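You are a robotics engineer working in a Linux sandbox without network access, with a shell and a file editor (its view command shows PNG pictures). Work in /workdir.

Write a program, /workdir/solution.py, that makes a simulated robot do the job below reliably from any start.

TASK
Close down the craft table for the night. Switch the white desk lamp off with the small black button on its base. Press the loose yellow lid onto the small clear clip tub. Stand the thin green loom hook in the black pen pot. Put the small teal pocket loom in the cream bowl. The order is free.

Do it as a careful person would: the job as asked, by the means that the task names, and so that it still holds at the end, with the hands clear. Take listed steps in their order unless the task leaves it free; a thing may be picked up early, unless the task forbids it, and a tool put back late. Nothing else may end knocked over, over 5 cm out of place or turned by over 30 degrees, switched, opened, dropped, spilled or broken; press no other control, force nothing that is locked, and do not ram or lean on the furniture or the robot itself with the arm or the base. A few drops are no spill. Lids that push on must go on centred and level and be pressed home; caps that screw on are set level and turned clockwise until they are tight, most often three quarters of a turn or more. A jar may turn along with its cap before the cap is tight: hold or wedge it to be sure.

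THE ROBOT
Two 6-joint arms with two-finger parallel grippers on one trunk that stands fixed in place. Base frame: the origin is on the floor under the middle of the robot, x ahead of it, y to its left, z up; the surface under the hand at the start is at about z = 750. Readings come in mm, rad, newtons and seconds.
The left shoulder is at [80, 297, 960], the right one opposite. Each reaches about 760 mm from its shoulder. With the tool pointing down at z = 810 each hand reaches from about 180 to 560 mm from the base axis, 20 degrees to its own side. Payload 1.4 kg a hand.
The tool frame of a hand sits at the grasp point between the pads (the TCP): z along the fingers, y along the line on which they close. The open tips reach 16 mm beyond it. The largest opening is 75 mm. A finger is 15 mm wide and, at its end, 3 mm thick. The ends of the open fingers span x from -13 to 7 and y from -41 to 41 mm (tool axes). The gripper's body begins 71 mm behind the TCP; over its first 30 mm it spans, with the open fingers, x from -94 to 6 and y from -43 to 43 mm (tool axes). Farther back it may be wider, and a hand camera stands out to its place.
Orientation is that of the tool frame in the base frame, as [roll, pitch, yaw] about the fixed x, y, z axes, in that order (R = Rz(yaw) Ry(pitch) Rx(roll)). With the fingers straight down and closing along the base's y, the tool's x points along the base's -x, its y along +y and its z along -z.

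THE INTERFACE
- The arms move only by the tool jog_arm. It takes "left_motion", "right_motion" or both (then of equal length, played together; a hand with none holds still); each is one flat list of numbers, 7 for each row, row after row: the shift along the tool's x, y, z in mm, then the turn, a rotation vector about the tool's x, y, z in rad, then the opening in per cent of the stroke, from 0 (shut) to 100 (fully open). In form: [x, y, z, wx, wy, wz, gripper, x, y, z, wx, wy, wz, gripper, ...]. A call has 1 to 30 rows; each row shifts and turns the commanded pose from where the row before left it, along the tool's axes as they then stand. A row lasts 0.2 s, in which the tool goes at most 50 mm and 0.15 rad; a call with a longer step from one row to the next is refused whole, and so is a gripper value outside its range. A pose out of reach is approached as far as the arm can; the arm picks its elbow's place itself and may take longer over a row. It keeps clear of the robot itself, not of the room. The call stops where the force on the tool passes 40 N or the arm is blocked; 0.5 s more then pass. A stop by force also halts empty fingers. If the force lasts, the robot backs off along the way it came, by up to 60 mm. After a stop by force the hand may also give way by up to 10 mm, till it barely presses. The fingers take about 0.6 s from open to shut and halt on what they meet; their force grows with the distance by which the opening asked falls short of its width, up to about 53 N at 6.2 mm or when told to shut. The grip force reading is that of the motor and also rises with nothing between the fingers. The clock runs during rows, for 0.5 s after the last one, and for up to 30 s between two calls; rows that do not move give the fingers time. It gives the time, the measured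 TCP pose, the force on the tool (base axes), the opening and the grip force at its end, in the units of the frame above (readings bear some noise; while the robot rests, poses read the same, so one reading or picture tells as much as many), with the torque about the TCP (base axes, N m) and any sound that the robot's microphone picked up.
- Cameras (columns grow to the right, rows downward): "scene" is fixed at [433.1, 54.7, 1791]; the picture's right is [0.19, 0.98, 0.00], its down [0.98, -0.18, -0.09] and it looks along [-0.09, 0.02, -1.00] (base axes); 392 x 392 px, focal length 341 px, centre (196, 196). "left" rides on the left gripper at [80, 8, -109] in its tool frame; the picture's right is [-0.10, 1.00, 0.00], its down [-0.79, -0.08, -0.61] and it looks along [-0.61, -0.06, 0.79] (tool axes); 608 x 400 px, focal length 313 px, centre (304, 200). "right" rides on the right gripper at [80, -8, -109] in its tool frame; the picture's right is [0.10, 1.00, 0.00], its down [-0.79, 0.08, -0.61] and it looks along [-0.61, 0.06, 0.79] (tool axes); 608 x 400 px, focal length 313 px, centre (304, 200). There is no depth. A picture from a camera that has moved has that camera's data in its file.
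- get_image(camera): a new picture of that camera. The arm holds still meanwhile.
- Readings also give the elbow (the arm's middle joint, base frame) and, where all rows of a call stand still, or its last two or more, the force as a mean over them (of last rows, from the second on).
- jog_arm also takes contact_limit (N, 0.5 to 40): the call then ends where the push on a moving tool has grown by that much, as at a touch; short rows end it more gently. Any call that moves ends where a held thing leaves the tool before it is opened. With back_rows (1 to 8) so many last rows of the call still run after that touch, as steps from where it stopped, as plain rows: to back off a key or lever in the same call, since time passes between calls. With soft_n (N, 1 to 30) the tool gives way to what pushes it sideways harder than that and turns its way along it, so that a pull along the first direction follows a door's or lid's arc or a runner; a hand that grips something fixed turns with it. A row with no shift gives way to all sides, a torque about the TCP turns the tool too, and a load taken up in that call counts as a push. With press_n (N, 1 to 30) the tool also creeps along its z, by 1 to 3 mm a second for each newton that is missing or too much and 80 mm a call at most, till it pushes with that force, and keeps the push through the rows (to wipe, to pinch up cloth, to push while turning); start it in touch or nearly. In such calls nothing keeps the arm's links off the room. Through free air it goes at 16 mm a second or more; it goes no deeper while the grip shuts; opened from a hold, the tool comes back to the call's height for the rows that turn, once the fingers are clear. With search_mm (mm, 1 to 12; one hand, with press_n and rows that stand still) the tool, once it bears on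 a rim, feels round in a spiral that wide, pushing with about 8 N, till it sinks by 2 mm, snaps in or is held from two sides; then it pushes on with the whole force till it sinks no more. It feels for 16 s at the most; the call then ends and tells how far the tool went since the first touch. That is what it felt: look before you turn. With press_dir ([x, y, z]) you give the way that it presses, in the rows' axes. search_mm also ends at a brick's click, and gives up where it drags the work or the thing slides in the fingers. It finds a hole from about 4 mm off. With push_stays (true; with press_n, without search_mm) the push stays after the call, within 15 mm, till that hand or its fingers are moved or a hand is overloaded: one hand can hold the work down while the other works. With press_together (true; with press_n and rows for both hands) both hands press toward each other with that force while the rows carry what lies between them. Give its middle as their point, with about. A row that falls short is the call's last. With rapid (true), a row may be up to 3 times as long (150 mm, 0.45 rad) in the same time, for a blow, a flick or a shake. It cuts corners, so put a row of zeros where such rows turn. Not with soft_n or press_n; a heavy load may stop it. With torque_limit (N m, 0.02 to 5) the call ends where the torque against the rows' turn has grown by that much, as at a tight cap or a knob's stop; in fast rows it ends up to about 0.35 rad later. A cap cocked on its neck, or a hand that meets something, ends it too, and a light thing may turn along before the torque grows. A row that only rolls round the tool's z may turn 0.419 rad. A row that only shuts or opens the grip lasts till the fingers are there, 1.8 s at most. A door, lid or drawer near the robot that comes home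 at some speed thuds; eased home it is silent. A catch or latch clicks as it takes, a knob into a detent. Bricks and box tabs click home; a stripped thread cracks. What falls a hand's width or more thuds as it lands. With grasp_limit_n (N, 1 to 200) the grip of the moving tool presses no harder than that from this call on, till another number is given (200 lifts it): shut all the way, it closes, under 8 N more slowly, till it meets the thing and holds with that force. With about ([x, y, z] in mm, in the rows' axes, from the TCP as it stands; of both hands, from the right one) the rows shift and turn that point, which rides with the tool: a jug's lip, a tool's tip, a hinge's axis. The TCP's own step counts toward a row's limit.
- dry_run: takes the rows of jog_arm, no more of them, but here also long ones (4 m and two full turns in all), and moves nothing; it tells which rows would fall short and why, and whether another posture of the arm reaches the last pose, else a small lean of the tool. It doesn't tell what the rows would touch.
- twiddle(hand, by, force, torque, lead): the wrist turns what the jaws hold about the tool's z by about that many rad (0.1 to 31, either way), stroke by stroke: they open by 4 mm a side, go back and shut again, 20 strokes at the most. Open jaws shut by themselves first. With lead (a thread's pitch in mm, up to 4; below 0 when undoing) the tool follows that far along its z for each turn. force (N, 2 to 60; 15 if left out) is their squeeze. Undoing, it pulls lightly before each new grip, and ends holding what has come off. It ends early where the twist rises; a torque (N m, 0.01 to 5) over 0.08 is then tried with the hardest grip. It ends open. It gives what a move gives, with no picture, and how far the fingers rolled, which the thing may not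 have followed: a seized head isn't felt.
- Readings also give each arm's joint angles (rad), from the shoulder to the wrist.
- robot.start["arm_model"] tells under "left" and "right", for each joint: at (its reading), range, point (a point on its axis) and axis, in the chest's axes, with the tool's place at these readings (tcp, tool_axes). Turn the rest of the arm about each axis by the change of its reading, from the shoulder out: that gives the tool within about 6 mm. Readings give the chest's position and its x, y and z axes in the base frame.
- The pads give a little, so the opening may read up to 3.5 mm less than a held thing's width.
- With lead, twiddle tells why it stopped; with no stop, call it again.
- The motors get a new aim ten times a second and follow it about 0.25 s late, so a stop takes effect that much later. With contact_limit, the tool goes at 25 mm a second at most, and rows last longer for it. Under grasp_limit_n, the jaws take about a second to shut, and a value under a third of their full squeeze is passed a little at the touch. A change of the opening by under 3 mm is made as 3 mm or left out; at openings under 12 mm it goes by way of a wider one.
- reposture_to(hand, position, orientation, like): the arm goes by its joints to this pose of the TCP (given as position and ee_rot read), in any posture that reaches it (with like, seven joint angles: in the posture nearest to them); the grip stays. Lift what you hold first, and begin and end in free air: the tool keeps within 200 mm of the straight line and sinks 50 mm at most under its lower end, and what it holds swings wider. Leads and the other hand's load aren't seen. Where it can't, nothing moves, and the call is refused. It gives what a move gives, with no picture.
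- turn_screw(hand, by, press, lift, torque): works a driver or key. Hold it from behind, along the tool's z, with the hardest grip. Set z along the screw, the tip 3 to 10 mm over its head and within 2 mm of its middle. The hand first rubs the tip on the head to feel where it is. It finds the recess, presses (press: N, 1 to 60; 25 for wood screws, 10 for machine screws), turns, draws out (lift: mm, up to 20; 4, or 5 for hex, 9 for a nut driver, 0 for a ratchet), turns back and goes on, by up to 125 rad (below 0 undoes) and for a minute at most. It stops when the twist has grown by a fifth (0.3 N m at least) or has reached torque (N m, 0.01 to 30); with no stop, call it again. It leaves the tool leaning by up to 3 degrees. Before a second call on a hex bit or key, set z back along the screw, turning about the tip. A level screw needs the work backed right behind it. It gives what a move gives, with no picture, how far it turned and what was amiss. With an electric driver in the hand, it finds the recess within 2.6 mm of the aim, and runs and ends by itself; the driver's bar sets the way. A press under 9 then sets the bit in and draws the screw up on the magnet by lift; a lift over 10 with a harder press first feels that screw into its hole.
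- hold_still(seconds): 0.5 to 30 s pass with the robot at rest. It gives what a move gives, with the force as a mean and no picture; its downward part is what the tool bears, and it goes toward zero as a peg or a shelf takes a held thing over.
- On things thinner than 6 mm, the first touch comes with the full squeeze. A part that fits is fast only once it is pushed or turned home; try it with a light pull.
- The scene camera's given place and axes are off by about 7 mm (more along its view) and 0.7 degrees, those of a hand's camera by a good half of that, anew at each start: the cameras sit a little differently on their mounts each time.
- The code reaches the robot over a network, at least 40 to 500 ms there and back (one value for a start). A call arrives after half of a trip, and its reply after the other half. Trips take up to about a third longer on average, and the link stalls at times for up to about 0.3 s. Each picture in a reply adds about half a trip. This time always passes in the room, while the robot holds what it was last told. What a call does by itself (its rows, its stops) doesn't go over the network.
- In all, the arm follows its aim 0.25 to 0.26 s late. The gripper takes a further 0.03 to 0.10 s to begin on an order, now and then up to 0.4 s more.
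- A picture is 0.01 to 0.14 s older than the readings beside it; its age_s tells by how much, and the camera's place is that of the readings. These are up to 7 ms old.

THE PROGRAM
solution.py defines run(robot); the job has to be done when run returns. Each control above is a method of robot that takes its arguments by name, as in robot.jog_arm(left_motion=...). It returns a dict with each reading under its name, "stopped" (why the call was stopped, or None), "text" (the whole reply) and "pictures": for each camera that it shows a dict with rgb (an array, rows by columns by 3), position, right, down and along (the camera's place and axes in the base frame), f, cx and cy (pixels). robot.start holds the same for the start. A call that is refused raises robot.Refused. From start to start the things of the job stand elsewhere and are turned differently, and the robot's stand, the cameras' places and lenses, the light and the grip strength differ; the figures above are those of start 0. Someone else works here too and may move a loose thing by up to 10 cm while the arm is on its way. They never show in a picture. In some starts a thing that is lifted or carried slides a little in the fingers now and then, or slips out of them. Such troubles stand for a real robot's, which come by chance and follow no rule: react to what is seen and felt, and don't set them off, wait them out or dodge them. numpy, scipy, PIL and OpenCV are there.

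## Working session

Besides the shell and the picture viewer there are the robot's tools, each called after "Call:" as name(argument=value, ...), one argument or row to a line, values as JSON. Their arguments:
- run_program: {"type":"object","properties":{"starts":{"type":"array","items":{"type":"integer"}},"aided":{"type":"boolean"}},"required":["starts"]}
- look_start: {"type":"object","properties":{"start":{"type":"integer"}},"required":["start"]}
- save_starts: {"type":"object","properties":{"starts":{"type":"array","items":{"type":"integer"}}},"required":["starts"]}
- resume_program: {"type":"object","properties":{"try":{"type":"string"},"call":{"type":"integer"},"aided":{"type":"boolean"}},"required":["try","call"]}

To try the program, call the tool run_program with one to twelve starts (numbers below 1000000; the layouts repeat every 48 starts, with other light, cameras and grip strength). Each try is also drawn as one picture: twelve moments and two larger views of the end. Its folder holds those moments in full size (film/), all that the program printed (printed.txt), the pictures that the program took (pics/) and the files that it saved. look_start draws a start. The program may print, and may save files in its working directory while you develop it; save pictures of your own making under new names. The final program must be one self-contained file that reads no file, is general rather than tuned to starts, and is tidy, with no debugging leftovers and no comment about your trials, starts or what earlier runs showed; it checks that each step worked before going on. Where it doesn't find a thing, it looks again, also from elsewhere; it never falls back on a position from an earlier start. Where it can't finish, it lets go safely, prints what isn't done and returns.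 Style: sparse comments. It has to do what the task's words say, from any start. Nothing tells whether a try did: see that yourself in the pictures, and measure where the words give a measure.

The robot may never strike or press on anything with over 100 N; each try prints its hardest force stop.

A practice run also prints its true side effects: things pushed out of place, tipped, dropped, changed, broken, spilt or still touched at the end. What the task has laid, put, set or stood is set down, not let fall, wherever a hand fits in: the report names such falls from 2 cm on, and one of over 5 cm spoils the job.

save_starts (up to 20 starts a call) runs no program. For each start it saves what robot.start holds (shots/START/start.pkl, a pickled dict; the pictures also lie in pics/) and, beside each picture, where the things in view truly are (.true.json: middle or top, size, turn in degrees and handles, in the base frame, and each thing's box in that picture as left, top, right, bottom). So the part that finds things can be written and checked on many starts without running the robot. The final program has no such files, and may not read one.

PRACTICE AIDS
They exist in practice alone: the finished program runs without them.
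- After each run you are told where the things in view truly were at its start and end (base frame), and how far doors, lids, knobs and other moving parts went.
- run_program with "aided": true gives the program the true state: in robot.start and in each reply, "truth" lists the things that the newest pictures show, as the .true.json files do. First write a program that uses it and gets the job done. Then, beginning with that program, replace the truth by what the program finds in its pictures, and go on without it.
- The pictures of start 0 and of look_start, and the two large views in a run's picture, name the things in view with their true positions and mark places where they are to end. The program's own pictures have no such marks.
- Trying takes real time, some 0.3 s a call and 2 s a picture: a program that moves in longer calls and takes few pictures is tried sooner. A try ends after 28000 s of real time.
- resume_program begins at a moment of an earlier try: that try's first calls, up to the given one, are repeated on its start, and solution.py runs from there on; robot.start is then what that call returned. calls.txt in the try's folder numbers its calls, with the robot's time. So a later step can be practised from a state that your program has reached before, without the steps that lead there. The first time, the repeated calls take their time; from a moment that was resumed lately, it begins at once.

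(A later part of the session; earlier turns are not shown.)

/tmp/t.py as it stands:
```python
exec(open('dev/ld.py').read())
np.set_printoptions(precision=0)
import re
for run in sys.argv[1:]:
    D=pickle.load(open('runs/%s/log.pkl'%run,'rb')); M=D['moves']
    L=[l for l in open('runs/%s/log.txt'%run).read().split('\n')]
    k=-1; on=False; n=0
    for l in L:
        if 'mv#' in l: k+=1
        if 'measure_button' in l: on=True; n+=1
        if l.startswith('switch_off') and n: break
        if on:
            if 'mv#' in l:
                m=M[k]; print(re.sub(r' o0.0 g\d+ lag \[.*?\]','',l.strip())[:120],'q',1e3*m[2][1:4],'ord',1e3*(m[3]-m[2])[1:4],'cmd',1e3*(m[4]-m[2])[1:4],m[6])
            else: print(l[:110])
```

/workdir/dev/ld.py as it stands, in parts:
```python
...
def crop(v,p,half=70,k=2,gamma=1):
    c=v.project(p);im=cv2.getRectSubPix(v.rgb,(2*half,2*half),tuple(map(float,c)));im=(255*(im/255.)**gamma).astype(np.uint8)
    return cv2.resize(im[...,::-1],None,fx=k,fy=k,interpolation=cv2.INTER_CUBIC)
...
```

View /workdir/runs/037_start99/film.png

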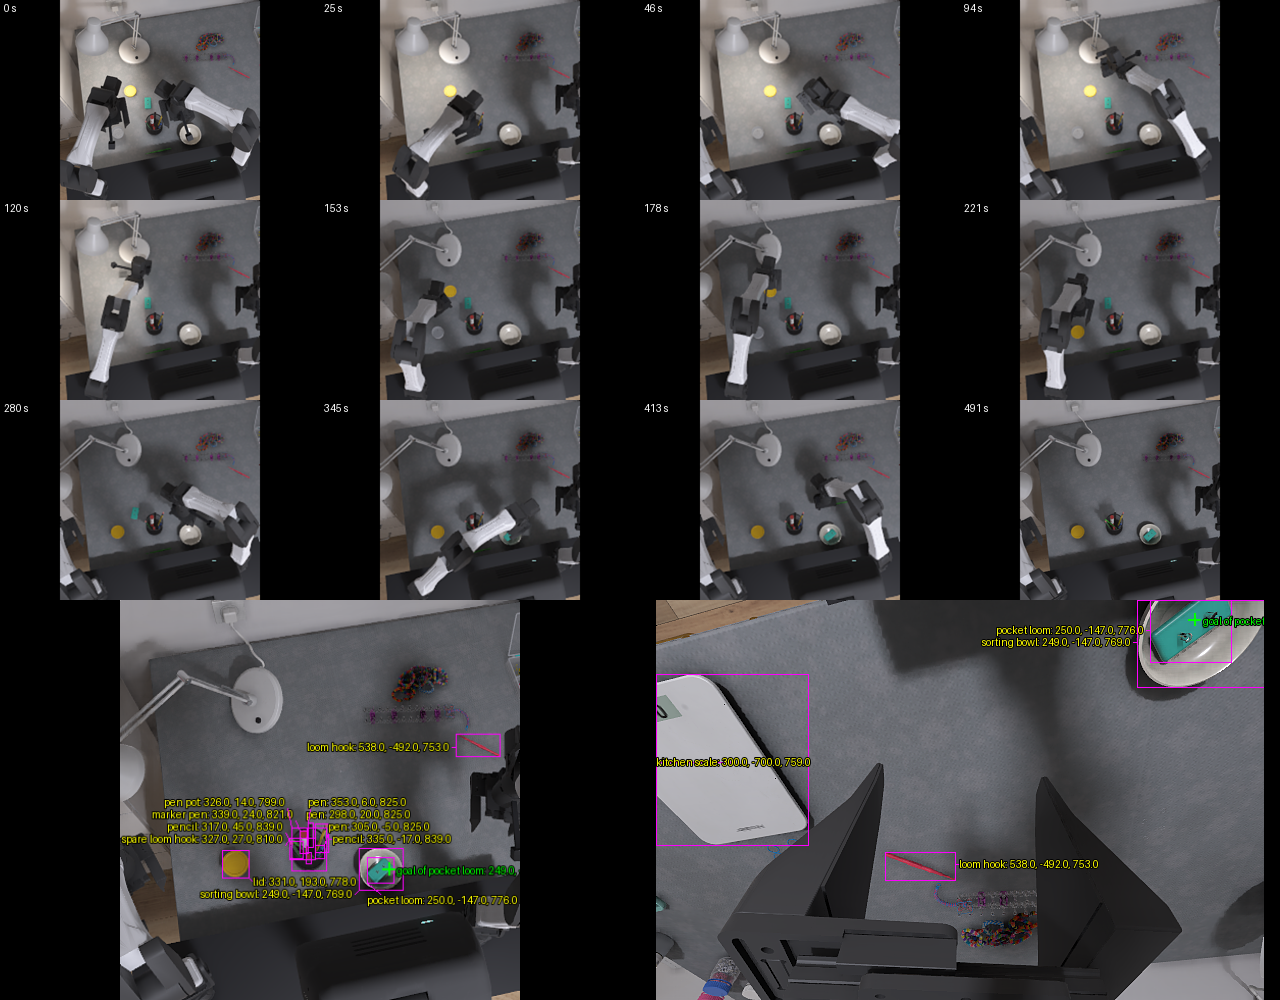

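```bash
cd /workdir; cat src/c_arm.py
```

```text
# ---------------------------------------------------------------- motion

FINGER = np.array([[7, 0, 16], [-3, 0, 16], [7, 3, 16], [-3, 3, 16], [-50, 0, -38], [-70, 0, -56],
                   [7, 24, -55], [7, 24, -70], [-94, 24, -70]], float)
RAILS = np.array(list(itertools.product((-94.0, 7), (-45, 45), (-64, -92))))
SHUT_TIP = np.array(list(itertools.product((-7.5, 7.5), (-3, 3), [15.7])))

# Balls (x, y, z, radius) that fill the links, each in its own frame.
FINGER_BALLS = np.array([[-3, 1, 11, 4.5], [3, 1, 11, 4.5], [-7, 1, 3, 5.5], [2, 1, 3, 5.5], [-15, 2, -6, 6],
                         [1.5, 2, -6, 6], [-22, 3, -17, 8], [0, 3, -16, 7.5], [-33, 5, -31, 10], [-17, 5, -31, 10],
                         [-2, 5, -28, 9.5], [-48, 9, -50, 14], [-27, 9, -50, 15], [-6, 9, -46, 14],
                         [-82, 10, -64, 12], [-8, 10, -64, 16]])
HAND_BALLS = np.array([[x, y, -82, 21] for x in (-76, -44, -12) for y in (-27, 0, 27)]
                      + [[-44, 0, z, 35] for z in (-115, -150, -185)]
                      + [[87, 0, -123, 22], [55, 0, -123, 10], [20, 0, -123, 10]], float)
UPPER_BALLS = np.array([[0, 0, z, 48] for z in (0, 66, 132, 198, 264)], float)
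FORE_BALLS = np.array([[x, 0, 55, 42] for x in (40, 95, 150, 200)], float)
WRIST_BALLS = np.array([[0, 0, 0, 46], [64, 0, 68, 48]], float)
EMPTY = np.zeros((0, 4))


def hand_balls(opening):
    finger = FINGER_BALLS + [0, opening / 2, 0, 0]
    return np.r_[HAND_BALLS, finger, finger * [1, -1, 1, 1]]


def distance(outside):
    """Distance from a solid, given how far a point is outside it along each of its measures."""
    return norm(np.maximum(outside, 0)) + np.minimum(outside.max(axis=-1), 0)


def placed(balls, p, rot):
    centres = p[..., None, :] + balls[:, :3] @ np.swapaxes(rot, -1, -2)
    return np.concatenate([centres, np.broadcast_to(balls[:, 3:], centres.shape[:-1] + (1,))], axis=-1)


class Arm:
    """One soft arm, steered by its joints so that friction and stiffness can be allowed for."""

    FRICTION, LOAD_FRICTION = np.array([4, 2, 2, 3, 5.5, 4.5]) * 1e-3, np.array([12.5, 4, 5]) * 1e-3
    STIFFNESS = np.array([80.0, 80, 80, 10, 10, 10]) * 1e3

    def __init__(self, robot, hand, model):
        self.robot, self.hand, self.model = robot, hand, model
        self.sense, self.drag, self.slack = np.zeros((3, 6))
        self.grip, self.load, self.heard = 100.0, EMPTY, ""
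        self.read(robot.start)
        self.order = self.q

    def read(self, reply):
        hand = self.hand
        rot = Rotation.from_euler("xyz", reply[hand + "_ee_rot"]).as_matrix()
        self.q = inverse(hand, np.array(reply[hand + "_position"]), rot)
        if not self.q[2] > LOW[2]:
            self.q = np.array(reply[hand + "_joint angles"])[JOINTS]
        self.opening, self.reply = reply[hand + "_opening"], reply
        self.heard += "".join(line for line in reply["text"].splitlines() if line.startswith("heard"))

    def pose(self):
        return self.model.tool(self.q + self.slack, self.sense)

    def point(self, local):
        p, rot = self.pose()
        return p + local @ rot.T

    def joints(self, p, rot):
        return self.model.joints(p, rot, self.sense) - self.slack

    def outline(self):
        """Corner points of both fingers and of their rails."""
        fingers = [(FINGER + [0, self.opening / 2, 0]) * [1, side, 1] for side in (1, -1)]
        return [self.point(part) for part in (*fingers, RAILS)]

    def balls(self, q, opening=None, load=None):
        hand = np.r_[hand_balls(self.opening if opening is None else opening), self.load if load is None else load]
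        parts = zip((UPPER_BALLS, FORE_BALLS, WRIST_BALLS, hand), self.model.frames(q))
        return np.concatenate([placed(balls, *frame) for balls, frame in parts], axis=-2)

    def send(self, orders, **options):
        """Give the motors these aims in turn; tell whether all were carried out."""
        p, rot = forward(self.hand, np.array([self.order, *orders]))
        back = np.swapaxes(rot[:-1], 1, 2)
        rows = []
        for shift, twist in zip(apply(back, p[1:] - p[:-1]), log_rot(back @ rot[1:])):
            n = int(max(norm(shift) / 48, norm(twist) / 0.145) / (3 if options.get("rapid") else 1)) + 1
            rows += [[*shift / n @ exp_rot(twist * k / n), *twist / n, self.grip] for k in range(n)]
        before, self.order = self.order, orders[-1]
        for part in np.array_split(np.array(rows), (len(rows) + 29) // 30):
            try:
                self.read(self.robot.jog_arm(**{self.hand + "_motion": part.ravel().tolist()}, **options))
            except self.robot.Refused as refusal:
                self.order = before
                raise Trouble(f"a move was refused ({refusal})") from refusal
            if self.reply["stopped"] or "out of reach" in self.reply["text"]:
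                self.order, self.drag = self.q, np.zeros(6)
                return False
        return True

    def lead(self, q):
        """The aim that overcomes the joints' friction at these angles."""
        return q + self.drag * (self.FRICTION + (self.LOAD_FRICTION * np.abs(burden(q))) @ np.eye(6)[1:4])

    def follow(self, path, extra=0.0):
        orders = []
        for last, q in zip([self.q, *path], path):
            self.drag = np.clip(self.drag + (q - last) / 0.001, -1, 1)
            self.sense = np.clip(self.sense + (q - last) / 0.002, -1, 1)
            orders.append(np.clip(self.lead(q) + extra, LOW + 0.005, HIGH - 0.005))
        if not self.send(orders):
            raise Trouble("a move was cut short")

    def glide(self, path, speed):
        """Go along a path through free air, with a soft start and stop; speed in mm a row."""
        p, rot = forward(self.hand, path)
        twist, bend = norm(log_rot(rot[1:] @ np.swapaxes(rot[:-1], 1, 2))), np.abs(np.diff(path[:, 2]))
        way = np.r_[0, np.cumsum(np.max([norm(np.diff(p, axis=0)), 330 * twist, 170 * bend], axis=0) + 1e-6)]
        rows = np.arange(int(way[-1] / speed) + 2)
        pace = np.cumsum(np.minimum(np.minimum(rows, rows[::-1]) * 0.4 + 0.3, 1))
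        marks = pace / pace[-1] * way[-1]
        self.follow(np.stack([np.interp(marks, way, joint) for joint in path.T], axis=1))
        self.order = self.lead(self.q)

    def line(self, p, rot):
        """Joint angles along the straight way to a pose; given no axes, the tool may turn to spare the joints."""
        here, axes = self.pose()
        t = np.linspace(0, 1, 13)[:, None]
        if rot is None:
            slope = 1e3 * (self.model.tool(self.q + self.slack + 1e-3 * np.eye(6), self.sense)[0] - here)
            return self.q + t * (slope @ np.linalg.solve(slope.T @ slope + 150 ** 2 * np.eye(3), p - here))
        path = self.joints(here + t * (p - here), exp_rot(t * log_rot(rot @ axes.T)) @ axes)
        if not in_range(path[-1], 0.005) or np.isnan(path).any():
            raise Trouble("a pose is out of reach")
        return path + (self.q - path[0]) * (1 - t)

    def eased(self, p, rot):
        """This place, drawn in as far as it takes to keep the elbow well bent."""
        spots = p - np.arange(0, 12, 0.25)[:, None] * unit(at_height(p - shoulder(self.hand), 0))
        return spots[np.argmax(self.joints(spots, rot)[:, 2] > 0.5)]

    def shift(self, p, rot, speed=18):
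        self.glide(self.line(p, rot), speed)

    def swing_up(self, height, speed):
        """Lift the tool from the shoulder alone, which also takes it a little outward."""
        angle = height / norm((self.pose()[0] - shoulder(self.hand))[:2])
        self.glide(np.linspace(self.q, self.q - angle * np.eye(6)[1], 5), speed)

    def settle(self, p, rot, tolerance=0.8, slack=2.5):
        """Nudge the tool until it stands within tolerance sideways and within slack in height."""
        for _ in range(6):
            miss = p - self.pose()[0]
            if norm(miss[:2]) < tolerance and abs(miss[2]) < slack:
                return
            self.shift(p, rot, 4)

    def torques(self, point):
        """What the joints have to give for one newton downward at a point of the tool."""
        slope, rot = jacobian(self.hand, self.q), forward(self.hand, self.q)[1]
        return -slope[2] - np.cross(slope[3:].T, rot @ point)[:, 2]

    def lower(self, p, rot):
        """Feel down to a pose in short steps, until a touch or a sound; tell the height that is left."""
        self.heard, extra, torques = "", np.zeros(6), self.torques(np.zeros(3))
        height, push = self.pose()[0][2] - p[2], 0
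        for _ in range(20):
            if height < 0.6 + 0.5 * max(push, 0) or push > 3 or self.heard:
                break
            self.follow(self.line(p + max(height - 2, -0.3) * UP, rot)[[6, 12]], extra)
            height, extra = self.pose()[0][2] - p[2], self.order - self.lead(self.q)
            push = extra * self.STIFFNESS @ torques / (torques @ torques)
        if push > 2:
            self.drag = np.zeros(6)
            self.send([self.q])
        self.order = self.lead(self.q)
        return height

    def press(self, point, forces, sound, deepest):
        """Push a point of the tool straight down, ever harder, until the sound is heard; then let up."""
        give, start, rest = self.torques(point) / self.STIFFNESS, self.point(point), self.order
        for force in forces:
            if sound in self.heard or self.point(point)[2] < deepest or norm(self.point(point) - start) > 12:
                break
            # An aim that stays far from the tool makes the robot stop, so such a push is kept short.
            short = bool(norm(forward(self.hand, rest + force * give)[0] - forward(self.hand, self.q)[0]) > 92)
            if not self.send([rest + force * give, rest + 8 * give][:1 + short], rapid=short):
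                return sound in self.heard
        self.send([rest])
        return sound in self.heard

    def set_grip(self, opening, **options):
        self.grip = float(np.clip(100 * opening / STROKE, 0, 100))
        self.send([self.order], **options)


class Room:
    """What the arms have to keep clear of."""

    MARGIN = 18.0
    FIXED = np.array([[-90, -440, 790, 152, 440, 858], [-80, -35, 790, -12, 35, 1700]], float)

    def __init__(self, arms):
        self.arms = arms
        # Where a thing's post is left out, its finer parts count instead.
        self.posts, self.parts, self.balls = {}, {}, {}
        # Until they are found, the pot may stand anywhere and the lamp's shade hang anywhere far out.
        self.boxes = {"any pot": np.array([[165, -900, 0, 1000, 900, 932.0]]),
                      "any lamp": np.array([[485, -900, 1040, 1000, 900, 1300.0]]),
                      "clutter": np.array([[165, -900, 0, 1000, 900, 770.0]])}
        self.dice = np.random.default_rng(0)

    def gaps(self, balls, arm, without=(), parts=True):
        """Distance of each ball from everything but its own arm."""
        def chosen(table, *more):
            return np.concatenate([*more, *(part for name, part in table.items() if name not in without)])

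        other = self.arms[OTHER[arm.hand]]
        at = balls[..., None, :3]
        posts, boxes = chosen(self.posts, EMPTY), chosen(self.boxes, self.FIXED)
        spheres = chosen(self.balls, EMPTY if "arm" in without else other.balls(other.q),
                         *(self.parts.get(name, EMPTY) for name in without if parts))
        beside = np.stack([norm(at[..., :2] - posts[:, :2]) - posts[:, 2], at[..., 2] - posts[:, 3]], axis=-1)
        gaps = [distance(beside), distance(np.maximum(boxes[:, :3] - at, at - boxes[:, 3:]))]
        gaps.append(cdist(at.reshape(-1, 3), spheres[:, :3]).reshape(*at.shape[:-2], len(spheres)) - spheres[:, 3])
        # The fingertips may touch the table.
        gaps.append(at[..., 2] - TABLE + 15 * (balls[..., 3:] < 8))
        return np.concatenate(gaps, axis=-1).min(axis=-1) - balls[..., 3]

    def clearance(self, arm, q, without=(), opening=None, load=None):
        """Least distance for each set of joint angles; far below zero where they are out of range."""
        result, valid = np.full(q.shape[:-1], -999.0), in_range(q)
        if valid.any():
            balls = arm.balls(q[valid], opening, load)
            own = norm(balls[:, 11:, None, :3] - balls[:, None, :3, :3]) - balls[:, 11:, None, 3] - 48
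            # The robot keeps off its own frame as if the fingers were open, and goes by its readings.
            hand = placed(hand_balls(STROKE), *forward(arm.hand, q[valid]))
            frame = distance(np.maximum(self.FIXED[0, :3] - hand[..., :3], hand[..., :3] - self.FIXED[0, 3:]))
            result[valid] = np.c_[self.gaps(balls, arm, without), own.min(axis=2), frame - hand[..., 3] - 9].min(axis=1)
        return result

    def route(self, arm, goal):
        """Corners of a clear way in joint space."""
        ends = np.array([arm.q, goal])
        at_ends = self.clearance(arm, np.clip(ends, LOW + 0.041, HIGH - 0.041)) - 2

        def clear(a, b):
            path = np.linspace(a, b, int(np.abs(b - a).max() / 0.035) + 3)[1:-1]
            need = np.minimum(self.MARGIN, (at_ends + 50 * norm(path[:, None] - ends)).min(axis=1))
            return (self.clearance(arm, np.clip(path, LOW + 0.041, HIGH - 0.041)) > need).all()

        def length(via):
            path = np.array([ends[0], via, goal])
            swept = forward(arm.hand, np.r_[np.linspace(*path[:2], 4), np.linspace(*path[1:], 4)])[0]
            turned, moved = (norm(np.diff(way, axis=0)).sum() for way in (path, swept))
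            return turned + moved / (60 if len(arm.load) else 200)

        if clear(*ends):
            return ends
        leaving, arriving = [], []
        for spread in (0.06, 0.15, 0.15, 0.3, 0.3, 0.6, 0.15, 0.3, 0.6, 0.9):
            vias = ends[0] + self.dice.random((200, 1)) * (goal - ends[0]) + spread * self.dice.normal(size=(200, 6))
            for via in sorted(vias[self.clearance(arm, vias) > self.MARGIN + 6], key=length)[:50]:
                left, arrived = clear(ends[0], via), clear(via, goal)
                if left and arrived:
                    return np.array([ends[0], via, goal])
                leaving += [via] * int(left)
                arriving += [via] * int(arrived)
            pairs = sorted(itertools.product(leaving[-25:], arriving[-25:]), key=lambda pair: norm(pair[0] - pair[1]))
            for first, second in pairs[:40]:
                if clear(first, second):
                    return np.array([ends[0], first, second, goal])
        raise Trouble("there is no clear way")

    def travel(self, arm, goal, opening=None):
        """Take a clear way. Fingers that are to narrow do so before it, and to widen after it."""
        if opening is not None and opening < arm.opening - 3:
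            arm.set_grip(opening)
        for corner in self.route(arm, goal)[1:]:
            arm.glide(np.linspace(arm.q, corner, 25), 26 if len(arm.load) else 36)
        if opening is not None and opening > arm.opening + 3:
            arm.set_grip(opening)

    def vantage(self, arm, target, distance, without, dislike):
        """Cost and joint angles of the best pose for a picture of target; dislike rates the lines of sight."""
        radial = bearing(target - shoulder(arm.hand))
        options = np.array(list(itertools.product((1, 1.25, 1.6, 2.0), range(-60, 61, 30), range(-30, 71, 10),
                                                  (-80, -40, 0, 40, 80))))
        far = options[:, 0] * distance
        rot = aim(radial + options[:, 1] * DEG, options[:, 2] * DEG, options[:, 3] * DEG)
        place, axes = arm.model.eye()
        ray = rot @ axes @ unit(np.array([0, -0.42 if len(arm.load) else -0.3, 1]))
        q = arm.joints(target - far[:, None] * ray - rot @ place, rot)
        cost = (2 * np.log(options[:, 0]) + dislike(ray) + 0.1 * norm(q - arm.q)
                + 0.002 * np.abs(options[:, [1, 3]]).sum(axis=1))
        for group in np.array_split(np.argsort(np.where(in_range(q, 0.1), cost, 99)), 20):
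            sight = target - np.linspace(0.15, 0.9, 12)[:, None] * (far[:, None] * ray)[group, None]
            sight = np.concatenate([sight, np.full(sight.shape[:2] + (1,), 12.0)], axis=2)
            good = (self.clearance(arm, q[group], opening=STROKE) > self.MARGIN + 6) & in_range(q[group], 0.1)
            good &= self.gaps(sight, arm, (*without, *self.boxes), False).min(axis=1) > -6
            if good.any():
                return cost[group[good][0]], q[group[good][0]]
        return np.inf, None
```

```bash
cd /workdir; cat src/f_job.py
```

```text
# ---------------------------------------------------------------- the job

# Poses for a sweep over the table: distance from the shoulder, swing, tilt, lean and roll in degrees.
SWEEP = [(200, -5, -6, 0, 0), (250, -8, 8, 12, 35), (330, -5, 32, 0, -20), (370, -35, 35, -12, 0),
         (330, -38, 12, 12, -35), (270, -42, -3, 0, 35), (290, -62, 3, -10, 0)]
FAR_SWEEP = [(400, -56, 24, -10, -30), (420, -47, 34, 12, 30), (410, -40, 22, 0, 0), (430, -30, 36, -8, -35),
             (410, -20, 24, 10, 30), (420, -2, 30, 0, 0)]
# Height and distance for a close look; radius and top as an obstacle.
THINGS = {"pot": (860, 250, 41, 897), "lamp": (765, 300, 86, 772), "bowl": (780, 270, 53, 788),
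          "tub": (775, 200, 33, 782), "lid": (755, 220, 34, 761), "loom": (755, 220, 36, 774),
          "hook": (753, 310, 5, 757)}
SQUEEZE = {"lid": 26, "loom": 28, "hook": 200}


class Lookout:
    """Takes the pictures and keeps track of where the things are."""

    def __init__(self, robot):
        self.robot, self.survey = robot, Survey(robot.start)
        self.arms = {hand: Arm(robot, hand, self.survey.models[hand]) for hand in HANDS}
        self.room, self.where, self.hints = Room(self.arms), {}, {}
        self.overview, self.lit = [], None

    def stance(self, arm, radius, swing, tilt=0, lean=0, roll=0):
        swing, lean, roll = SIDE[arm.hand] * DEG * np.array([swing, lean, roll])
        p = at_height(shoulder(arm.hand) + radius * heading(swing), 985)
        return arm.joints(p, aim(swing, tilt * DEG) @ turn(0, lean) @ turn(2, roll))

    def park(self, arm):
        goal = self.stance(arm, 200, 18)
        if norm(goal - arm.q) > 0.15:
            self.room.travel(arm, goal)

    def go(self, arm, q, opening=None):
        other = self.arms[OTHER[arm.hand]]
        if not len(other.load):
            self.park(other)
        self.room.travel(arm, q, opening)

    def picture(self, arm, reply=None):
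        reply = reply or self.robot.get_image(camera=arm.hand)
        view, other = View(reply["pictures"][arm.hand], arm.hand, arm.q, arm.sense), self.arms[OTHER[arm.hand]]
        view.place, view.axes = arm.model.camera(arm.q + arm.slack, arm.sense)
        for part in arm.outline():
            view.hide(part, 4)
        if len(other.load):
            return view
        view.hide_balls(other.balls(other.q))
        self.survey.add(view)
        arm.slack = view.slack
        return view

    def sweep(self, arms, stances):
        views = []
        for arm, stance in itertools.product(arms, stances):
            q = self.stance(arm, *stance)
            if self.room.clearance(arm, q[None], ["arm"])[0] > 10:
                self.go(arm, q)
                views.append(self.picture(arm))
        return views

    def usable_arms(self):
        """While one arm holds something, the other is left where it is."""
        return [arm for arm in self.arms.values() if len(arm.load)] or list(self.arms.values())

    def park_both(self):
        for arm in self.arms.values():
            self.park(arm)

    def survey_scene(self):
        self.park_both()
        return View(self.robot.get_image(camera="scene")["pictures"]["scene"])

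    def begin(self):
        arms = self.arms.values()
        views = [self.picture(arm, self.robot.start) for arm in arms] + self.sweep(arms, SWEEP)
        # An arm that has seen little of the table has to look farther out.
        views += self.sweep([arm for arm in arms if sum(v.ties for v in views if v.hand == arm.hand) < 40], FAR_SWEEP)
        for hand in HANDS:
            self.survey.find_fingers(hand)
        self.survey.retie()
        self.overview, self.lit = views, self.survey_scene()
        for kind in THINGS:
            shown = self.masked(views, kind)
            self.hints[kind] = hints(shown, kind)
            poses = (measure(shown, kind, near) for near in self.hints[kind][:3])
            rough = np.r_[self.hints[kind][0], 0] if self.hints[kind] and kind not in ("pot", "lamp", "hook") else None
            self.note(kind, next((pose for pose in poses if pose is not None), rough))
        # The tall things bar the way to the others as long as they may be anywhere.
        for kind in "pot", "lamp":
            if kind not in self.where:
                guarded(lambda: self.find(kind))

    def masked(self, views, kind):
        """Copies of the pictures in which the pot's pens and a held thing don't count."""
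        views = [copy.copy(view) for view in views]
        for view in views:
            view.free = view.free.copy()
            arm = self.arms[view.hand]
            if kind in HUES and "pot" in self.where:
                pot = np.r_[circle(42, TABLE, 12), circle(50, PENCIL_TOP + 3, 12)] + at_height(self.where["pot"], 0)
                if ((pot - view.place) @ view.axes[:, 2]).min() > 10:
                    view.hide(pot, 2)
            if len(arm.load):
                view.hide_balls(placed(arm.load, *arm.model.tool(view.q + view.slack, view.sense)))
        return views

    def note(self, kind, pose):
        if pose is None:
            return
        room, (_, _, radius, top) = self.room, THINGS[kind]
        self.where[kind], self.hints[kind] = pose, [middle(kind, pose), *self.hints.get(kind, [])[1:]]
        spots = [middle(kind, pose)]
        if kind == "hook":
            spots = pose[:2] + np.arange(0, HOOK_LENGTH + 1, 16)[:, None] * heading(pose[2])[:2]
        room.posts[kind] = np.array([[*spot, radius, top] for spot in spots])
        room.boxes.pop("any " + kind, None)
        if kind == "pot":
            room.parts[kind], room.balls["pencils"] = pen_balls(pose), pencil_balls(pose)
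            room.posts["pot wall"] = np.array([[*pose[:2], 42, 850]])
        elif kind == "bowl":
            wall = np.r_[circle(50, 783, 40), circle(44, 772, 30)] + at_height(pose, 0)
            room.parts[kind] = np.c_[wall, np.full(len(wall), 4.0)]
        elif kind == "lamp":
            room.balls["shade"], room.posts["chest"] = lamp_balls(pose), chest_posts(pose)

    def look(self, kind, near, apart=(), further=1.0):
        """A picture of a place, by the arm that holds something or else by the one that sees it best."""
        def dislike(rays):
            slope = np.arccos(-rays[:, 2]) - 0.3 * bool(apart)
            return slope ** 2 + sum(3 * np.maximum(0, 0.55 - norm(rays - unit(target - view.place))) for view in apart)

        target = at_height(near, THINGS[kind][0])
        own = ["arm", kind, *["pot wall", "pencils"] * (kind == "pot")]
        away = further * THINGS[kind][1]
        options = [(*self.room.vantage(arm, target, away, own, dislike), arm) for arm in self.usable_arms()]
        _, q, arm = min(options, key=lambda option: option[0] + norm(target - shoulder(option[2].hand)) / 1000)
        if q is None:
            return []
        self.go(arm, q, None if len(arm.load) else STROKE)
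        return [self.picture(arm)]

    def inspect(self, kind, near):
        views = self.look(kind, near) if kind == "pot" else []
        for _ in range(2):
            views += self.look(kind, near, views)
            pose = measure(self.masked(views, kind), kind, near) if views else None
            if pose is not None:
                self.hints[kind] = []
                self.note(kind, pose)
                return True
        return False

    def find(self, kind):
        """Fix a thing's place from close by. Where it is not there, search around it and then the whole table."""
        last = self.hints[kind][:1]
        for search in range(3):
            if search == 1 and last:
                if kind == "pot":
                    self.room.posts[kind] = np.array([[*last[0], 150, PENCIL_TOP]])
                spots = last[0] + circle(60, 0, 4)[:, :2]
                views = [view for spot in spots for view in self.look(kind, spot, further=1.3)]
                self.hints[kind] = hints(self.masked(views, kind), kind, around(last[0], 200)) if views else []
            elif search:
                self.hints[kind] = hints(self.masked(self.sweep(self.usable_arms(), SWEEP + FAR_SWEEP), kind), kind)
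            if any(self.inspect(kind, near) for near in self.hints[kind][:3]):
                return
        raise Trouble(f"the {kind} was not found")

    def free_spots(self, kind):
        """Middles of bare parts of the table with room for a thing, the nearest first."""
        box = np.array([170, -420, 640, 480])
        bare = np.any([view.grain(box)[1] for view in self.overview], axis=0)
        bare &= table_top(self.lit, box, [pose[:2] for pose in self.where.values()])
        bare = cv2.morphologyEx(bare.astype(np.uint8), cv2.MORPH_CLOSE, np.ones((21, 21), np.uint8))
        for x, y, radius, _ in np.concatenate([posts for name, posts in self.room.posts.items() if name != kind]):
            cv2.circle(bare, (int(x - box[0]), int(y - box[1])), int(radius) + 10, 0, -1)
        room = cv2.distanceTransform(np.pad(bare, 1), cv2.DIST_L2, 3)[1:-1:35, 1:-1:35]
        spots = np.argwhere(room > (72 if kind == "hook" else 52))[:, ::-1] * 35 + box[:2]
        spots = spots[np.argsort(norm(spots - [380, 0]) + norm(spots - self.where[kind][:2]) / 2)][:24]
        return np.c_[spots, np.full(len(spots), TABLE)]


class Job(Lookout):
    """The four steps, and the checks of their results."""

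    def __init__(self, robot):
        super().__init__(robot)
        self.planner = Planner(self.room, self.where)
        self.held, self.snapped = None, False

    def reach(self, arm, p, rot, opening=None):
        q = arm.joints(p, rot)
        if not in_range(q):
            raise Trouble("a pose is out of reach")
        self.go(arm, q, opening)

    def rise(self, arm, height):
        """Lift the tool, letting it turn where the arm is nearly straight or at a joint's end."""
        p, rot = arm.pose()
        if arm.q[2] < 0.7:
            arm.swing_up(height, 10)
        else:
            arm.shift(p + height * UP, rot if in_range(arm.joints(p + height * UP, rot), 0.02) else None, 14)

    def check_grip(self, arm, hold):
        if not max(hold.width - 4.5, 2) < arm.opening < hold.width + 4:
            raise Trouble(f"the {hold.kind} is not in the fingers as it should be")

    def pick(self, arm, hold, choice):
        kind, before = hold.kind, self.where[hold.kind]
        p, rot = hold.tool(*(part[choice] for part in lying(hold, before)[:2]))
        self.reach(arm, p + 12 * UP - 55 * rot[:, 2], rot, hold.opening)
        pose = measure(self.masked([self.picture(arm)], kind), kind, before, before)
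        if pose is None:
            raise Trouble(f"the {kind} is not where it was")
        twist = {"lid": 0, "loom": wrap(2 * (pose[2] - before[2])) / 2, "hook": wrap(pose[2] - before[2])}[kind]
        self.note(kind, pose)
        if norm(pose[:2] - before[:2]) > 12 or abs(twist) > 8 * DEG:
            raise Trouble(f"the {kind} has been moved")
        origin = [part[choice] for part in lying(hold, np.r_[pose[:2], before[2] + twist])[:2]]
        p, rot = hold.tool(*origin)
        arm.shift(p + 15 * UP, rot)
        arm.settle(p + 15 * UP, rot, 1.5)
        arm.shift(p + 3 * UP, rot, 6)
        if arm.lower(p, rot) > 3:
            raise Trouble(f"the fingers did not get down beside the {kind}")
        arm.set_grip(0, grasp_limit_n=SQUEEZE[kind])
        self.check_grip(arm, hold)
        hold.shut_at(arm.pose()[0], *origin)
        self.held, arm.load = (arm, hold, *origin), hold.load()
        del self.room.posts[kind]
        self.rise(arm, 42)
        self.check_grip(arm, hold)

    def let_go(self, arm, hold):
        arm.set_grip(hold.width + 12)
        self.held, arm.load = None, EMPTY
        self.rise(arm, 55)

    def set_down(self, arm, hold, p, axes):
        """Lay a held thing on the table."""
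        pose = np.r_[p[:2], bearing(axes[:, 0])]
        hold.slide(np.zeros(3), np.zeros(3))
        p, rot = hold.tool(p, axes)
        self.reach(arm, p + 42 * UP, rot)
        arm.shift(p + 12 * UP, rot, 10)
        arm.lower(p, rot)
        self.let_go(arm, hold)
        self.note(hold.kind, pose)

    def fetch(self, kind):
        """Pick a thing up so that it can be put in its place, moving it on the table first if need be."""
        for moves in range(3):
            self.find(kind)
            arm, hold, choice, stop = self.planner.fetch(kind, self.free_spots(kind) if moves < 2 else None)
            self.pick(arm, hold, choice)
            if stop is None:
                break
            self.set_down(arm, hold, *stop)
        return arm, hold

    def see_hold(self, arm, hold, view):
        """Correct the hold where the lid or the loom has slid between the fingers; tell by how much."""
        def shape(x):
            return arm.point((SHAPES[hold.kind] @ exp_rot(x[3:]).T + x[:3] - p) @ rot)

        self.check_grip(arm, hold)
        (p, rot), before = hold.as_picked, hold.p
        closing, expected = np.abs(rot[:, 1]), view.project(arm.point((SHAPES[hold.kind] - hold.p) @ hold.rot))
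        for patch in coloured(view, hold.kind):
            apart = np.abs(beyond(rim_points(view, patch), expected))
            if len(apart) > 20 and np.percentile(apart, 60) < (4 if hold.kind == "lid" else 7):
                return 0.0
            fit = fit_outline(view, patch, shape, np.zeros(6), np.r_[8 - 7 * closing, 0.01 + 0.15 * closing])
            if fit:
                hold.slide(fit[0][:3], fit[0][3:])
                arm.load = hold.load()
                return norm(hold.p - before)
        raise Trouble(f"the {hold.kind} sits badly in the fingers")

    def home_pose(self, arm, hold, like=None):
        cost, p, rot = self.planner.at_home(arm, hold, like, reserve=0.0)
        if cost == np.inf:
            raise Trouble(f"the {hold.kind} cannot be brought to its place as it is held")
        return p, rot

    def bring(self, arm, hold):
        """Carry the lid or the loom to where one picture shows both it and its place; give the tool's goal."""
        home = Planner.HOME[hold.kind]
        for _ in range(3):
            p, rot = self.home_pose(arm, hold)
            spots = p - np.array([[50, 0, 36], [42, 0, 75], [28, 0, 110], [0, 0, 100]])[int(home == "bowl"):] @ rot.T
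            spots[:, 2] = np.maximum(spots[:, 2], p[2] + 36)
            clear = self.room.clearance(arm, arm.joints(spots, rot), ["arm"]) > 10
            self.reach(arm, spots[clear][0] if clear.any() else p + 45 * UP, rot)
            view, before = self.picture(arm), self.where[home]
            self.see_hold(arm, hold, view)
            pose = measure(self.masked([view], home), home, before)
            self.note(home, pose)
            if pose is None:
                self.find(home)
            elif norm(pose[:2] - before[:2]) < 10:
                return self.home_pose(arm, hold, rot)
        raise Trouble(f"the {home} cannot be made out")

    def seat_lid(self, arm, hold, p, rot):
        """Press the lid on: lightly while it may rest on the tub's rim, and harder once it has slid off that."""
        arm.shift(p + 11 * UP, rot, 5)
        arm.settle(p + 11 * UP, rot, 0.8)
        arm.lower(p - 4 * UP, rot)
        self.check_grip(arm, hold)
        for highest, forces in (9, (5, 9, 14)), (3.2, (14, 19, 24, 29)):
            if -3 < arm.pose()[0][2] - p[2] < highest and arm.press(-hold.p @ hold.rot, forces, "snap", LID_SEAT - 12):
                return True
        return False

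    def close_tub(self):
        self.find("tub")
        arm, hold = self.fetch("lid")
        for outward in -0.5, -2.2, 1.2, -0.5:
            p, rot = self.bring(arm, hold)
            arm.shift(p + 22 * UP, rot, 12)
            if self.see_hold(arm, hold, self.picture(arm)) > 1:
                p, rot = self.home_pose(arm, hold, rot)
            self.snapped = self.seat_lid(arm, hold, p + outward * unit(at_height(p - shoulder(arm.hand), 0)), rot)
            if self.snapped:
                return self.let_go(arm, hold)
            self.rise(arm, 30)
        raise Trouble("the lid did not snap on")

    def tub_is_closed(self):
        if not self.snapped:
            return False
        views = self.look("tub", self.where["tub"])
        pose = consensus([seen for view in views for seen in spot_flat(view, "lid", LID_SEAT)], np.pi)
        self.snapped = pose is not None
        self.note("tub", pose)
        return self.snapped

    def stow_loom(self):
        self.find("bowl")
        arm, hold = self.fetch("loom")
        p, rot = self.bring(arm, hold)
        arm.shift(p + 40 * UP, rot)
        arm.shift(p + 10 * UP, rot, 8)
        if arm.lower(p - 2 * UP, rot) > 14:
            raise Trouble("the loom did not get down into the bowl")
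        self.let_go(arm, hold)

    def loom_is_stowed(self):
        views = self.look("bowl", self.where["bowl"])
        bowl = measure(views, "bowl", self.where["bowl"]) if views else None
        for patch in coloured(views[0], "loom") if bowl is not None else []:
            spots = views[0].on_plane(np.argwhere(patch)[:, ::-1], BOWL_FLOOR + 8)
            if len(spots) > 300 and np.percentile(norm(spots[:, :2] - bowl[:2]), 98) < 52:
                return True
        return False

    def check_hook(self, arm, hold):
        """Let the other hand's camera see how the hook hangs; tell whether the pot is still below it."""
        other, (p, rot) = self.arms[OTHER[arm.hand]], arm.pose()
        _, q = self.room.vantage(other, at_height(self.where["pot"], 960), 380, ["pot", "pencils", "arm"],
                                 lambda rays: 3 * (1 - np.abs(rays @ rot[:, 1])))
        if q is None:
            return True
        self.room.travel(other, q, STROKE)
        view = self.picture(other)
        self.park(other)
        axes = rot @ hold.as_picked[1].T
        pinch = np.array([hold.along, 0, HOOK_RADIUS])
        at = p + axes @ (pinch - hold.as_picked[0])
        for ends, _ in rods(view, p, rot[:, 1]):
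            way = unit(ends[norm(ends - at).argmax()] - ends[norm(ends - at).argmin()]) @ axes
            if norm(ends - at).min() < 30 and abs(way[1]) < 0.2:
                twist = np.array([0, -np.arctan2(way[2], way[0]), 0])
                twist *= norm(twist) > 2.5 * DEG
                hold.slide(pinch - exp_rot(twist) @ pinch, twist)
                arm.load = hold.load()
        marks = np.c_[self.where["pot"][2:].reshape(3, 2), [MARKER_TOP - 3, PENCIL_TOP - 4, PENCIL_TOP - 4]]
        red = sample(cv2.dilate(reddish(view), np.ones((9, 9), np.uint8)), view.project(marks)) > 0.6
        return (red | ~view.sees(marks)).sum() >= 2

    def stand_hook(self):
        self.find("pot")
        arm, hold = self.fetch("hook")
        for _ in range(3):
            p, rot = self.home_pose(arm, hold)
            self.reach(arm, p + 180 * UP if in_range(arm.joints(p + 180 * UP, rot)) else p + 145 * UP, rot)
            self.check_grip(arm, hold)
            if self.check_hook(arm, hold):
                break
            self.find("pot")
        p, rot = self.home_pose(arm, hold, rot)
        arm.shift(p + 145 * UP, rot)
        arm.settle(p + 145 * UP, rot, 1.8)
        self.check_grip(arm, hold)
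        arm.shift(p + 12 * UP, rot, 10)
        if arm.lower(p, rot) > 25:
            raise Trouble("the hook did not get down into the pot")
        self.let_go(arm, hold)

    def hook_is_in_pot(self):
        pot, views = self.where["pot"], []
        for _ in range(3):
            views += self.look("pot", pot, views)
            for view in self.masked(views[-1:], "pot"):
                view.hide_balls(pencil_balls(pot, POT_FLOOR) + [0, 0, 0, 1])
                inside = np.r_[circle(36, 845, 16), circle(52, 885, 16)] + at_height(pot, 0)
                pixels = np.argwhere(hued(view, "hook") > 110)[:, ::-1]
                if len(pixels) and (beyond(pixels, view.project(inside)) < 0).sum() > 25:
                    return True
        return False

    def switch_off(self):
        self.find("lamp")
        arm, p, rot, point = self.planner.poke(at_height(self.where["lamp"], BUTTON_TOP), ["lamp"])
        hover = p + 12 * UP - 55 * rot[:, 2]
        self.reach(arm, hover, rot, 0)
        button = measure_button(self.picture(arm), self.where["lamp"])
        if button is None:
            raise Trouble("the lamp's button cannot be made out")
        # The soft wrist draws a steep fingertip back a little as it presses.
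        outward = unit(at_height(rot[:, 2], 0))
        p = p + at_height(button - self.where["lamp"], 0) + np.interp(-rot[2, 2], (0.35, 0.6), (0.5, 2.5)) * outward
        goal = p = arm.eased(p, rot)
        for _ in range(3):
            arm.shift(arm.eased(goal + 15 * UP + 3.5 * outward, rot), rot, 12)
            arm.lower(goal + 1.5 * UP, None)
            if norm((arm.pose()[0] - p)[:2]) < 4:
                arm.press(point, 0.3 * 1.3 ** np.arange(14), "click", BUTTON_TOP - 7)
            goal = arm.eased(goal - 0.6 * at_height(arm.pose()[0] - p, 0), rot)
            # A finger that is drawn back over the button would drag the lamp along, so it first lifts well clear.
            for _ in range(3):
                if arm.point(point)[2] < BUTTON_TOP + 16:
                    arm.swing_up(28, 6)
            arm.shift(hover + 15 * UP, rot, 12)
            if arm.heard:
                break

    def lamp_is_off(self):
        """Whether the pool of light on the table has gone since the start."""
        view, pose = self.survey_scene(), self.where.get("lamp")
        if pose is None:
            return False
        ratio = (blur(view.rgb.mean(axis=2), 2) + 5) / (blur(self.lit.rgb.mean(axis=2), 2) + 5)
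        pool = np.concatenate([circle(radius, TABLE) for radius in (40, 80, 120, 160)]) + [-180, 100, 0]
        pool = at_height(middle("lamp", pose), 0) + pool @ turn(2, pose[2]).T
        seen = sample(ratio, view.project(pool))[view.sees(pool)]
        return len(seen) > 0 and np.percentile(seen, 25) < 0.85 * np.percentile(ratio, 75)

    def put_back(self):
        """Lay a held thing where it lay before; if it has slipped out, note where to look for it."""
        arm, hold, *origin = self.held
        self.rise(arm, 150 if hold.kind == "hook" and 860 < arm.pose()[0][2] < 1020 else 40)
        if arm.opening > 2:
            self.set_down(arm, hold, *origin)
        else:
            self.hints[hold.kind] = [arm.pose()[0][:2], *self.hints[hold.kind]]
            self.held, arm.load = None, EMPTY

    def put_down_here(self):
        """Feel down to whatever is below a held thing, and leave it there."""
        arm, hold, *_ = self.held
        p, rot = arm.pose()
        heights = [np.inf, p[2]]
        while heights[-1] < heights[-2] - 20:
            arm.lower(at_height(p, TABLE + hold.p[2]), rot)
            heights.append(arm.pose()[0][2])
        self.hints[hold.kind] = [p[:2]]
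        self.let_go(arm, hold)

    def draw_back(self):
        for arm in self.arms.values():
            if arm.pose()[0][2] < 810:
                arm.set_grip(arm.opening + 10 * (arm.opening > 2))
                self.rise(arm, 55)

    def recover(self):
        """Free the hands after a step went wrong."""
        for way in self.put_back, self.put_back, self.put_back, self.put_down_here:
            if self.held:
                guarded(way)
        if not self.held:
            guarded(self.draw_back)

    def attempt(self, step, check):
        if self.held:
            return False
        if guarded(step) is False:
            self.recover()
        return guarded(check)


def guarded(action):
    """An action's result, or False if it goes wrong."""
    try:
        return action()
    except (Trouble, ArithmeticError, LookupError, TypeError, ValueError, cv2.error) as trouble:
        print(f"Setback: {trouble}.")
        return False


def insist(action, times=3):
    """Try an action until it goes through; tell whether it did."""
    return any(guarded(action) is not False for _ in range(times))


def run(robot):
    job = Job(robot)
    steps = {"the lamp is not off": (job.switch_off, job.lamp_is_off),
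             "the lid is not on the tub": (job.close_tub, job.tub_is_closed),
             "the loom is not in the bowl": (job.stow_loom, job.loom_is_stowed),
             "the hook is not in the pot": (job.stand_hook, job.hook_is_in_pot)}
    if insist(job.begin):
        for _ in range(2):
            for name, (step, check) in list(steps.items()):
                if any(job.attempt(step, check) for _ in range(3)):
                    del steps[name]
    insist(job.park_both)
    print("Not done: " + "; ".join(steps) if steps else "All done.")
```

```bash
cd /workdir; export OPENBLAS_NUM_THREADS=1; python /tmp/t.py 037_start99 | cut -c1-200 | tail -22; cat dev/ld.py; python - <<'E'
from PIL import Image
a=Image.open('runs/037_start99/film/04_120s.png'); b=Image.open('runs/037_start99/film/05_153s.png'); c=Image.open('runs/037_start99/pics/052_left.png')
print(a.size,c.size)
W=Image.new('RGB',(1216,800))
w=a.size[0]
W.paste(a.crop((0,0,w*0.6,w*0.6)).resize((400,400)),(0,0)); W.paste(b.crop((0,0,w*0.6,w*0.6)).resize((400,400)),(400,0)); W.paste(c,(0,400)); W.paste(c.crop((230,130,382,230)).resize((608,400)),(608,400))
W.save('dev/m.png')
E
```

```text
mv#222 r t474 [325.8   7.5 905.7] F [-1.2  0.2  2.3] o4.8 g59 lag [-1  7  5 -7 -6 -1] q [  48. 2290.  -44.] ord [ 7.  7. -7.] cmd [ 7.  5. -7.] 2
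mv#223 r t475 [326.1   7.4 903.9] F [0.7 0.6 1.5] o4.8 g59 lag [ 2 11 -1 -2  7  7] q [  52. 2296.  -57.] ord [12.  2. -2.] cmd [11. -1. -2.] 2
mv#224 r t477 [326.    7.9 901.4] F [-1.7 -2.2  1. ] o4.8 g60 lag [ 0 11 -9 -5  6  8] q [  61. 2295.  -58.] ord [11. -7. -5.] cmd [11. -9. -5.] 2
mv#225 r t478 [327.2   8.4 898.9] F [ 0.2 -0.3  0.6] o4.8 g59 lag [-2  6  5 -8  4  9] q [  71. 2296.  -69.] ord [ 6.  7. -8.] cmd [ 6.  5. -8.] 2
  => -0.40 6.6s
 let_go(right, Hold(hook [ 3.8  0.  17.1] tilt 33)) #225
  set_grip(right, 18) #225
mv#226 r t479 [327.5   8.4 899. ] F [-0.3 -0.2  2. ] o18.0 g0 lag [-2  6  5 -7  3  9] q [  71. 2296.  -70.] ord [ 8.  6. -6.] cmd [ 6.  5. -7.] 1
mv#227 r t481 [326.7   8.7 952.1] F [ 0.4  0.3 -2.3] o18.0 g0 lag [ -6  -8 -20  21  -5  -1] q [ -27. 2167.  152.] ord [ -6. -20.  22.] cmd [ -8. -20.  21.] 5
hook_is_in_pot() #227
 look(pot, [334.25  14.   347.31  23.69 322.68  55.24 345.83 -27.24], []) #227
  usable_arms() #227
   => [left, right] 0.0s
mv#228 r t484 [318.1  -5.  983.3] F [-4.7 -3.  -2.6] o18.0 g0 lag [ -4  13 -13   9  -9  -6] q [ 476. 1193. 1317.] ord [ 7. 10. -7.] cmd [ 13. -13.   9.] 8
  set_grip(right, 75.00) #228
mv#229 r t485 [317.9  -4.9 983.5] F [ 0.6 -0.5  0. ] o75.1 g0 lag [ -5  15 -15  11  -9  -7] q [ 473. 1195. 1314.] ord [14. -9.  6.] cmd [ 15. -15.  11.] 1
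  pic 40 right ties 6 slack [-0.5  0.2  0.6  0.3  0.2 -0. ]
  => [view] 4.8s
 => True 4.8s
park_both() #230
mv#231 r t490 [ 250.1 -361.8  985.7] F [ 4.6 -0.6  1.9] o75.1 g0 lag [ -7  -2   4   4  -3 -10] q [-110. 1911. 1373.] ord [-6.  9. -0.] cmd [-2.  4.  4.] 13

import sys,pickle,time,glob,os
for f in sorted(glob.glob('/workdir/src/[a-f]_*.py')): exec(compile(open(f).read(),f,'exec'))
sys.path.insert(0,'/workdir/dev');from mont import mont
np.set_printoptions(precision=1,suppress=True,linewidth=190)
def load(run):
    D=pickle.load(open(run+'/log.pkl','rb'));S=Survey(D['start'])
    for h in HANDS: S.models[h].__dict__.update(D['models'][h])
    for d in D['views']:
        v=View.__new__(View);v.__dict__.update(d);S.views.append(v)
    S.ties=D['ties'];return S,D
RUNS=['runs/008_start%d'%s for s in (0,4,7,9,17,18,19,22,24,33)]
def crop(v,p,half=70,k=2,gamma=1):
    c=v.project(p);im=cv2.getRectSubPix(v.rgb,(2*half,2*half),tuple(map(float,c)));im=(255*(im/255.)**gamma).astype(np.uint8)
    return cv2.resize(im[...,::-1],None,fx=k,fy=k,interpolation=cv2.INTER_CUBIC)
def pics(run):
    D=pickle.load(open(run+'/log.pkl','rb'));V=[]
    for d in D['views']:
        v=View.__new__(View);v.__dict__.update(d);V.append(v)
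    return V,D
def sheet(V,idx,sc=.6,cols=4,gamma=.75,out='dev/m.png'):
    ims=[]
    for i in idx:
        im=cv2.resize((255*(V[i].rgb/255.)**gamma).astype(np.uint8)[...,::-1].copy(),None,fx=sc,fy=sc,interpolation=cv2.INTER_AREA);cv2.putText(im,str(i),(3,16),0,.6,(0,0,255),2);ims.append(im)
    cv2.imwrite(out,mont(ims,cols))
(640, 400) (608, 400)
```

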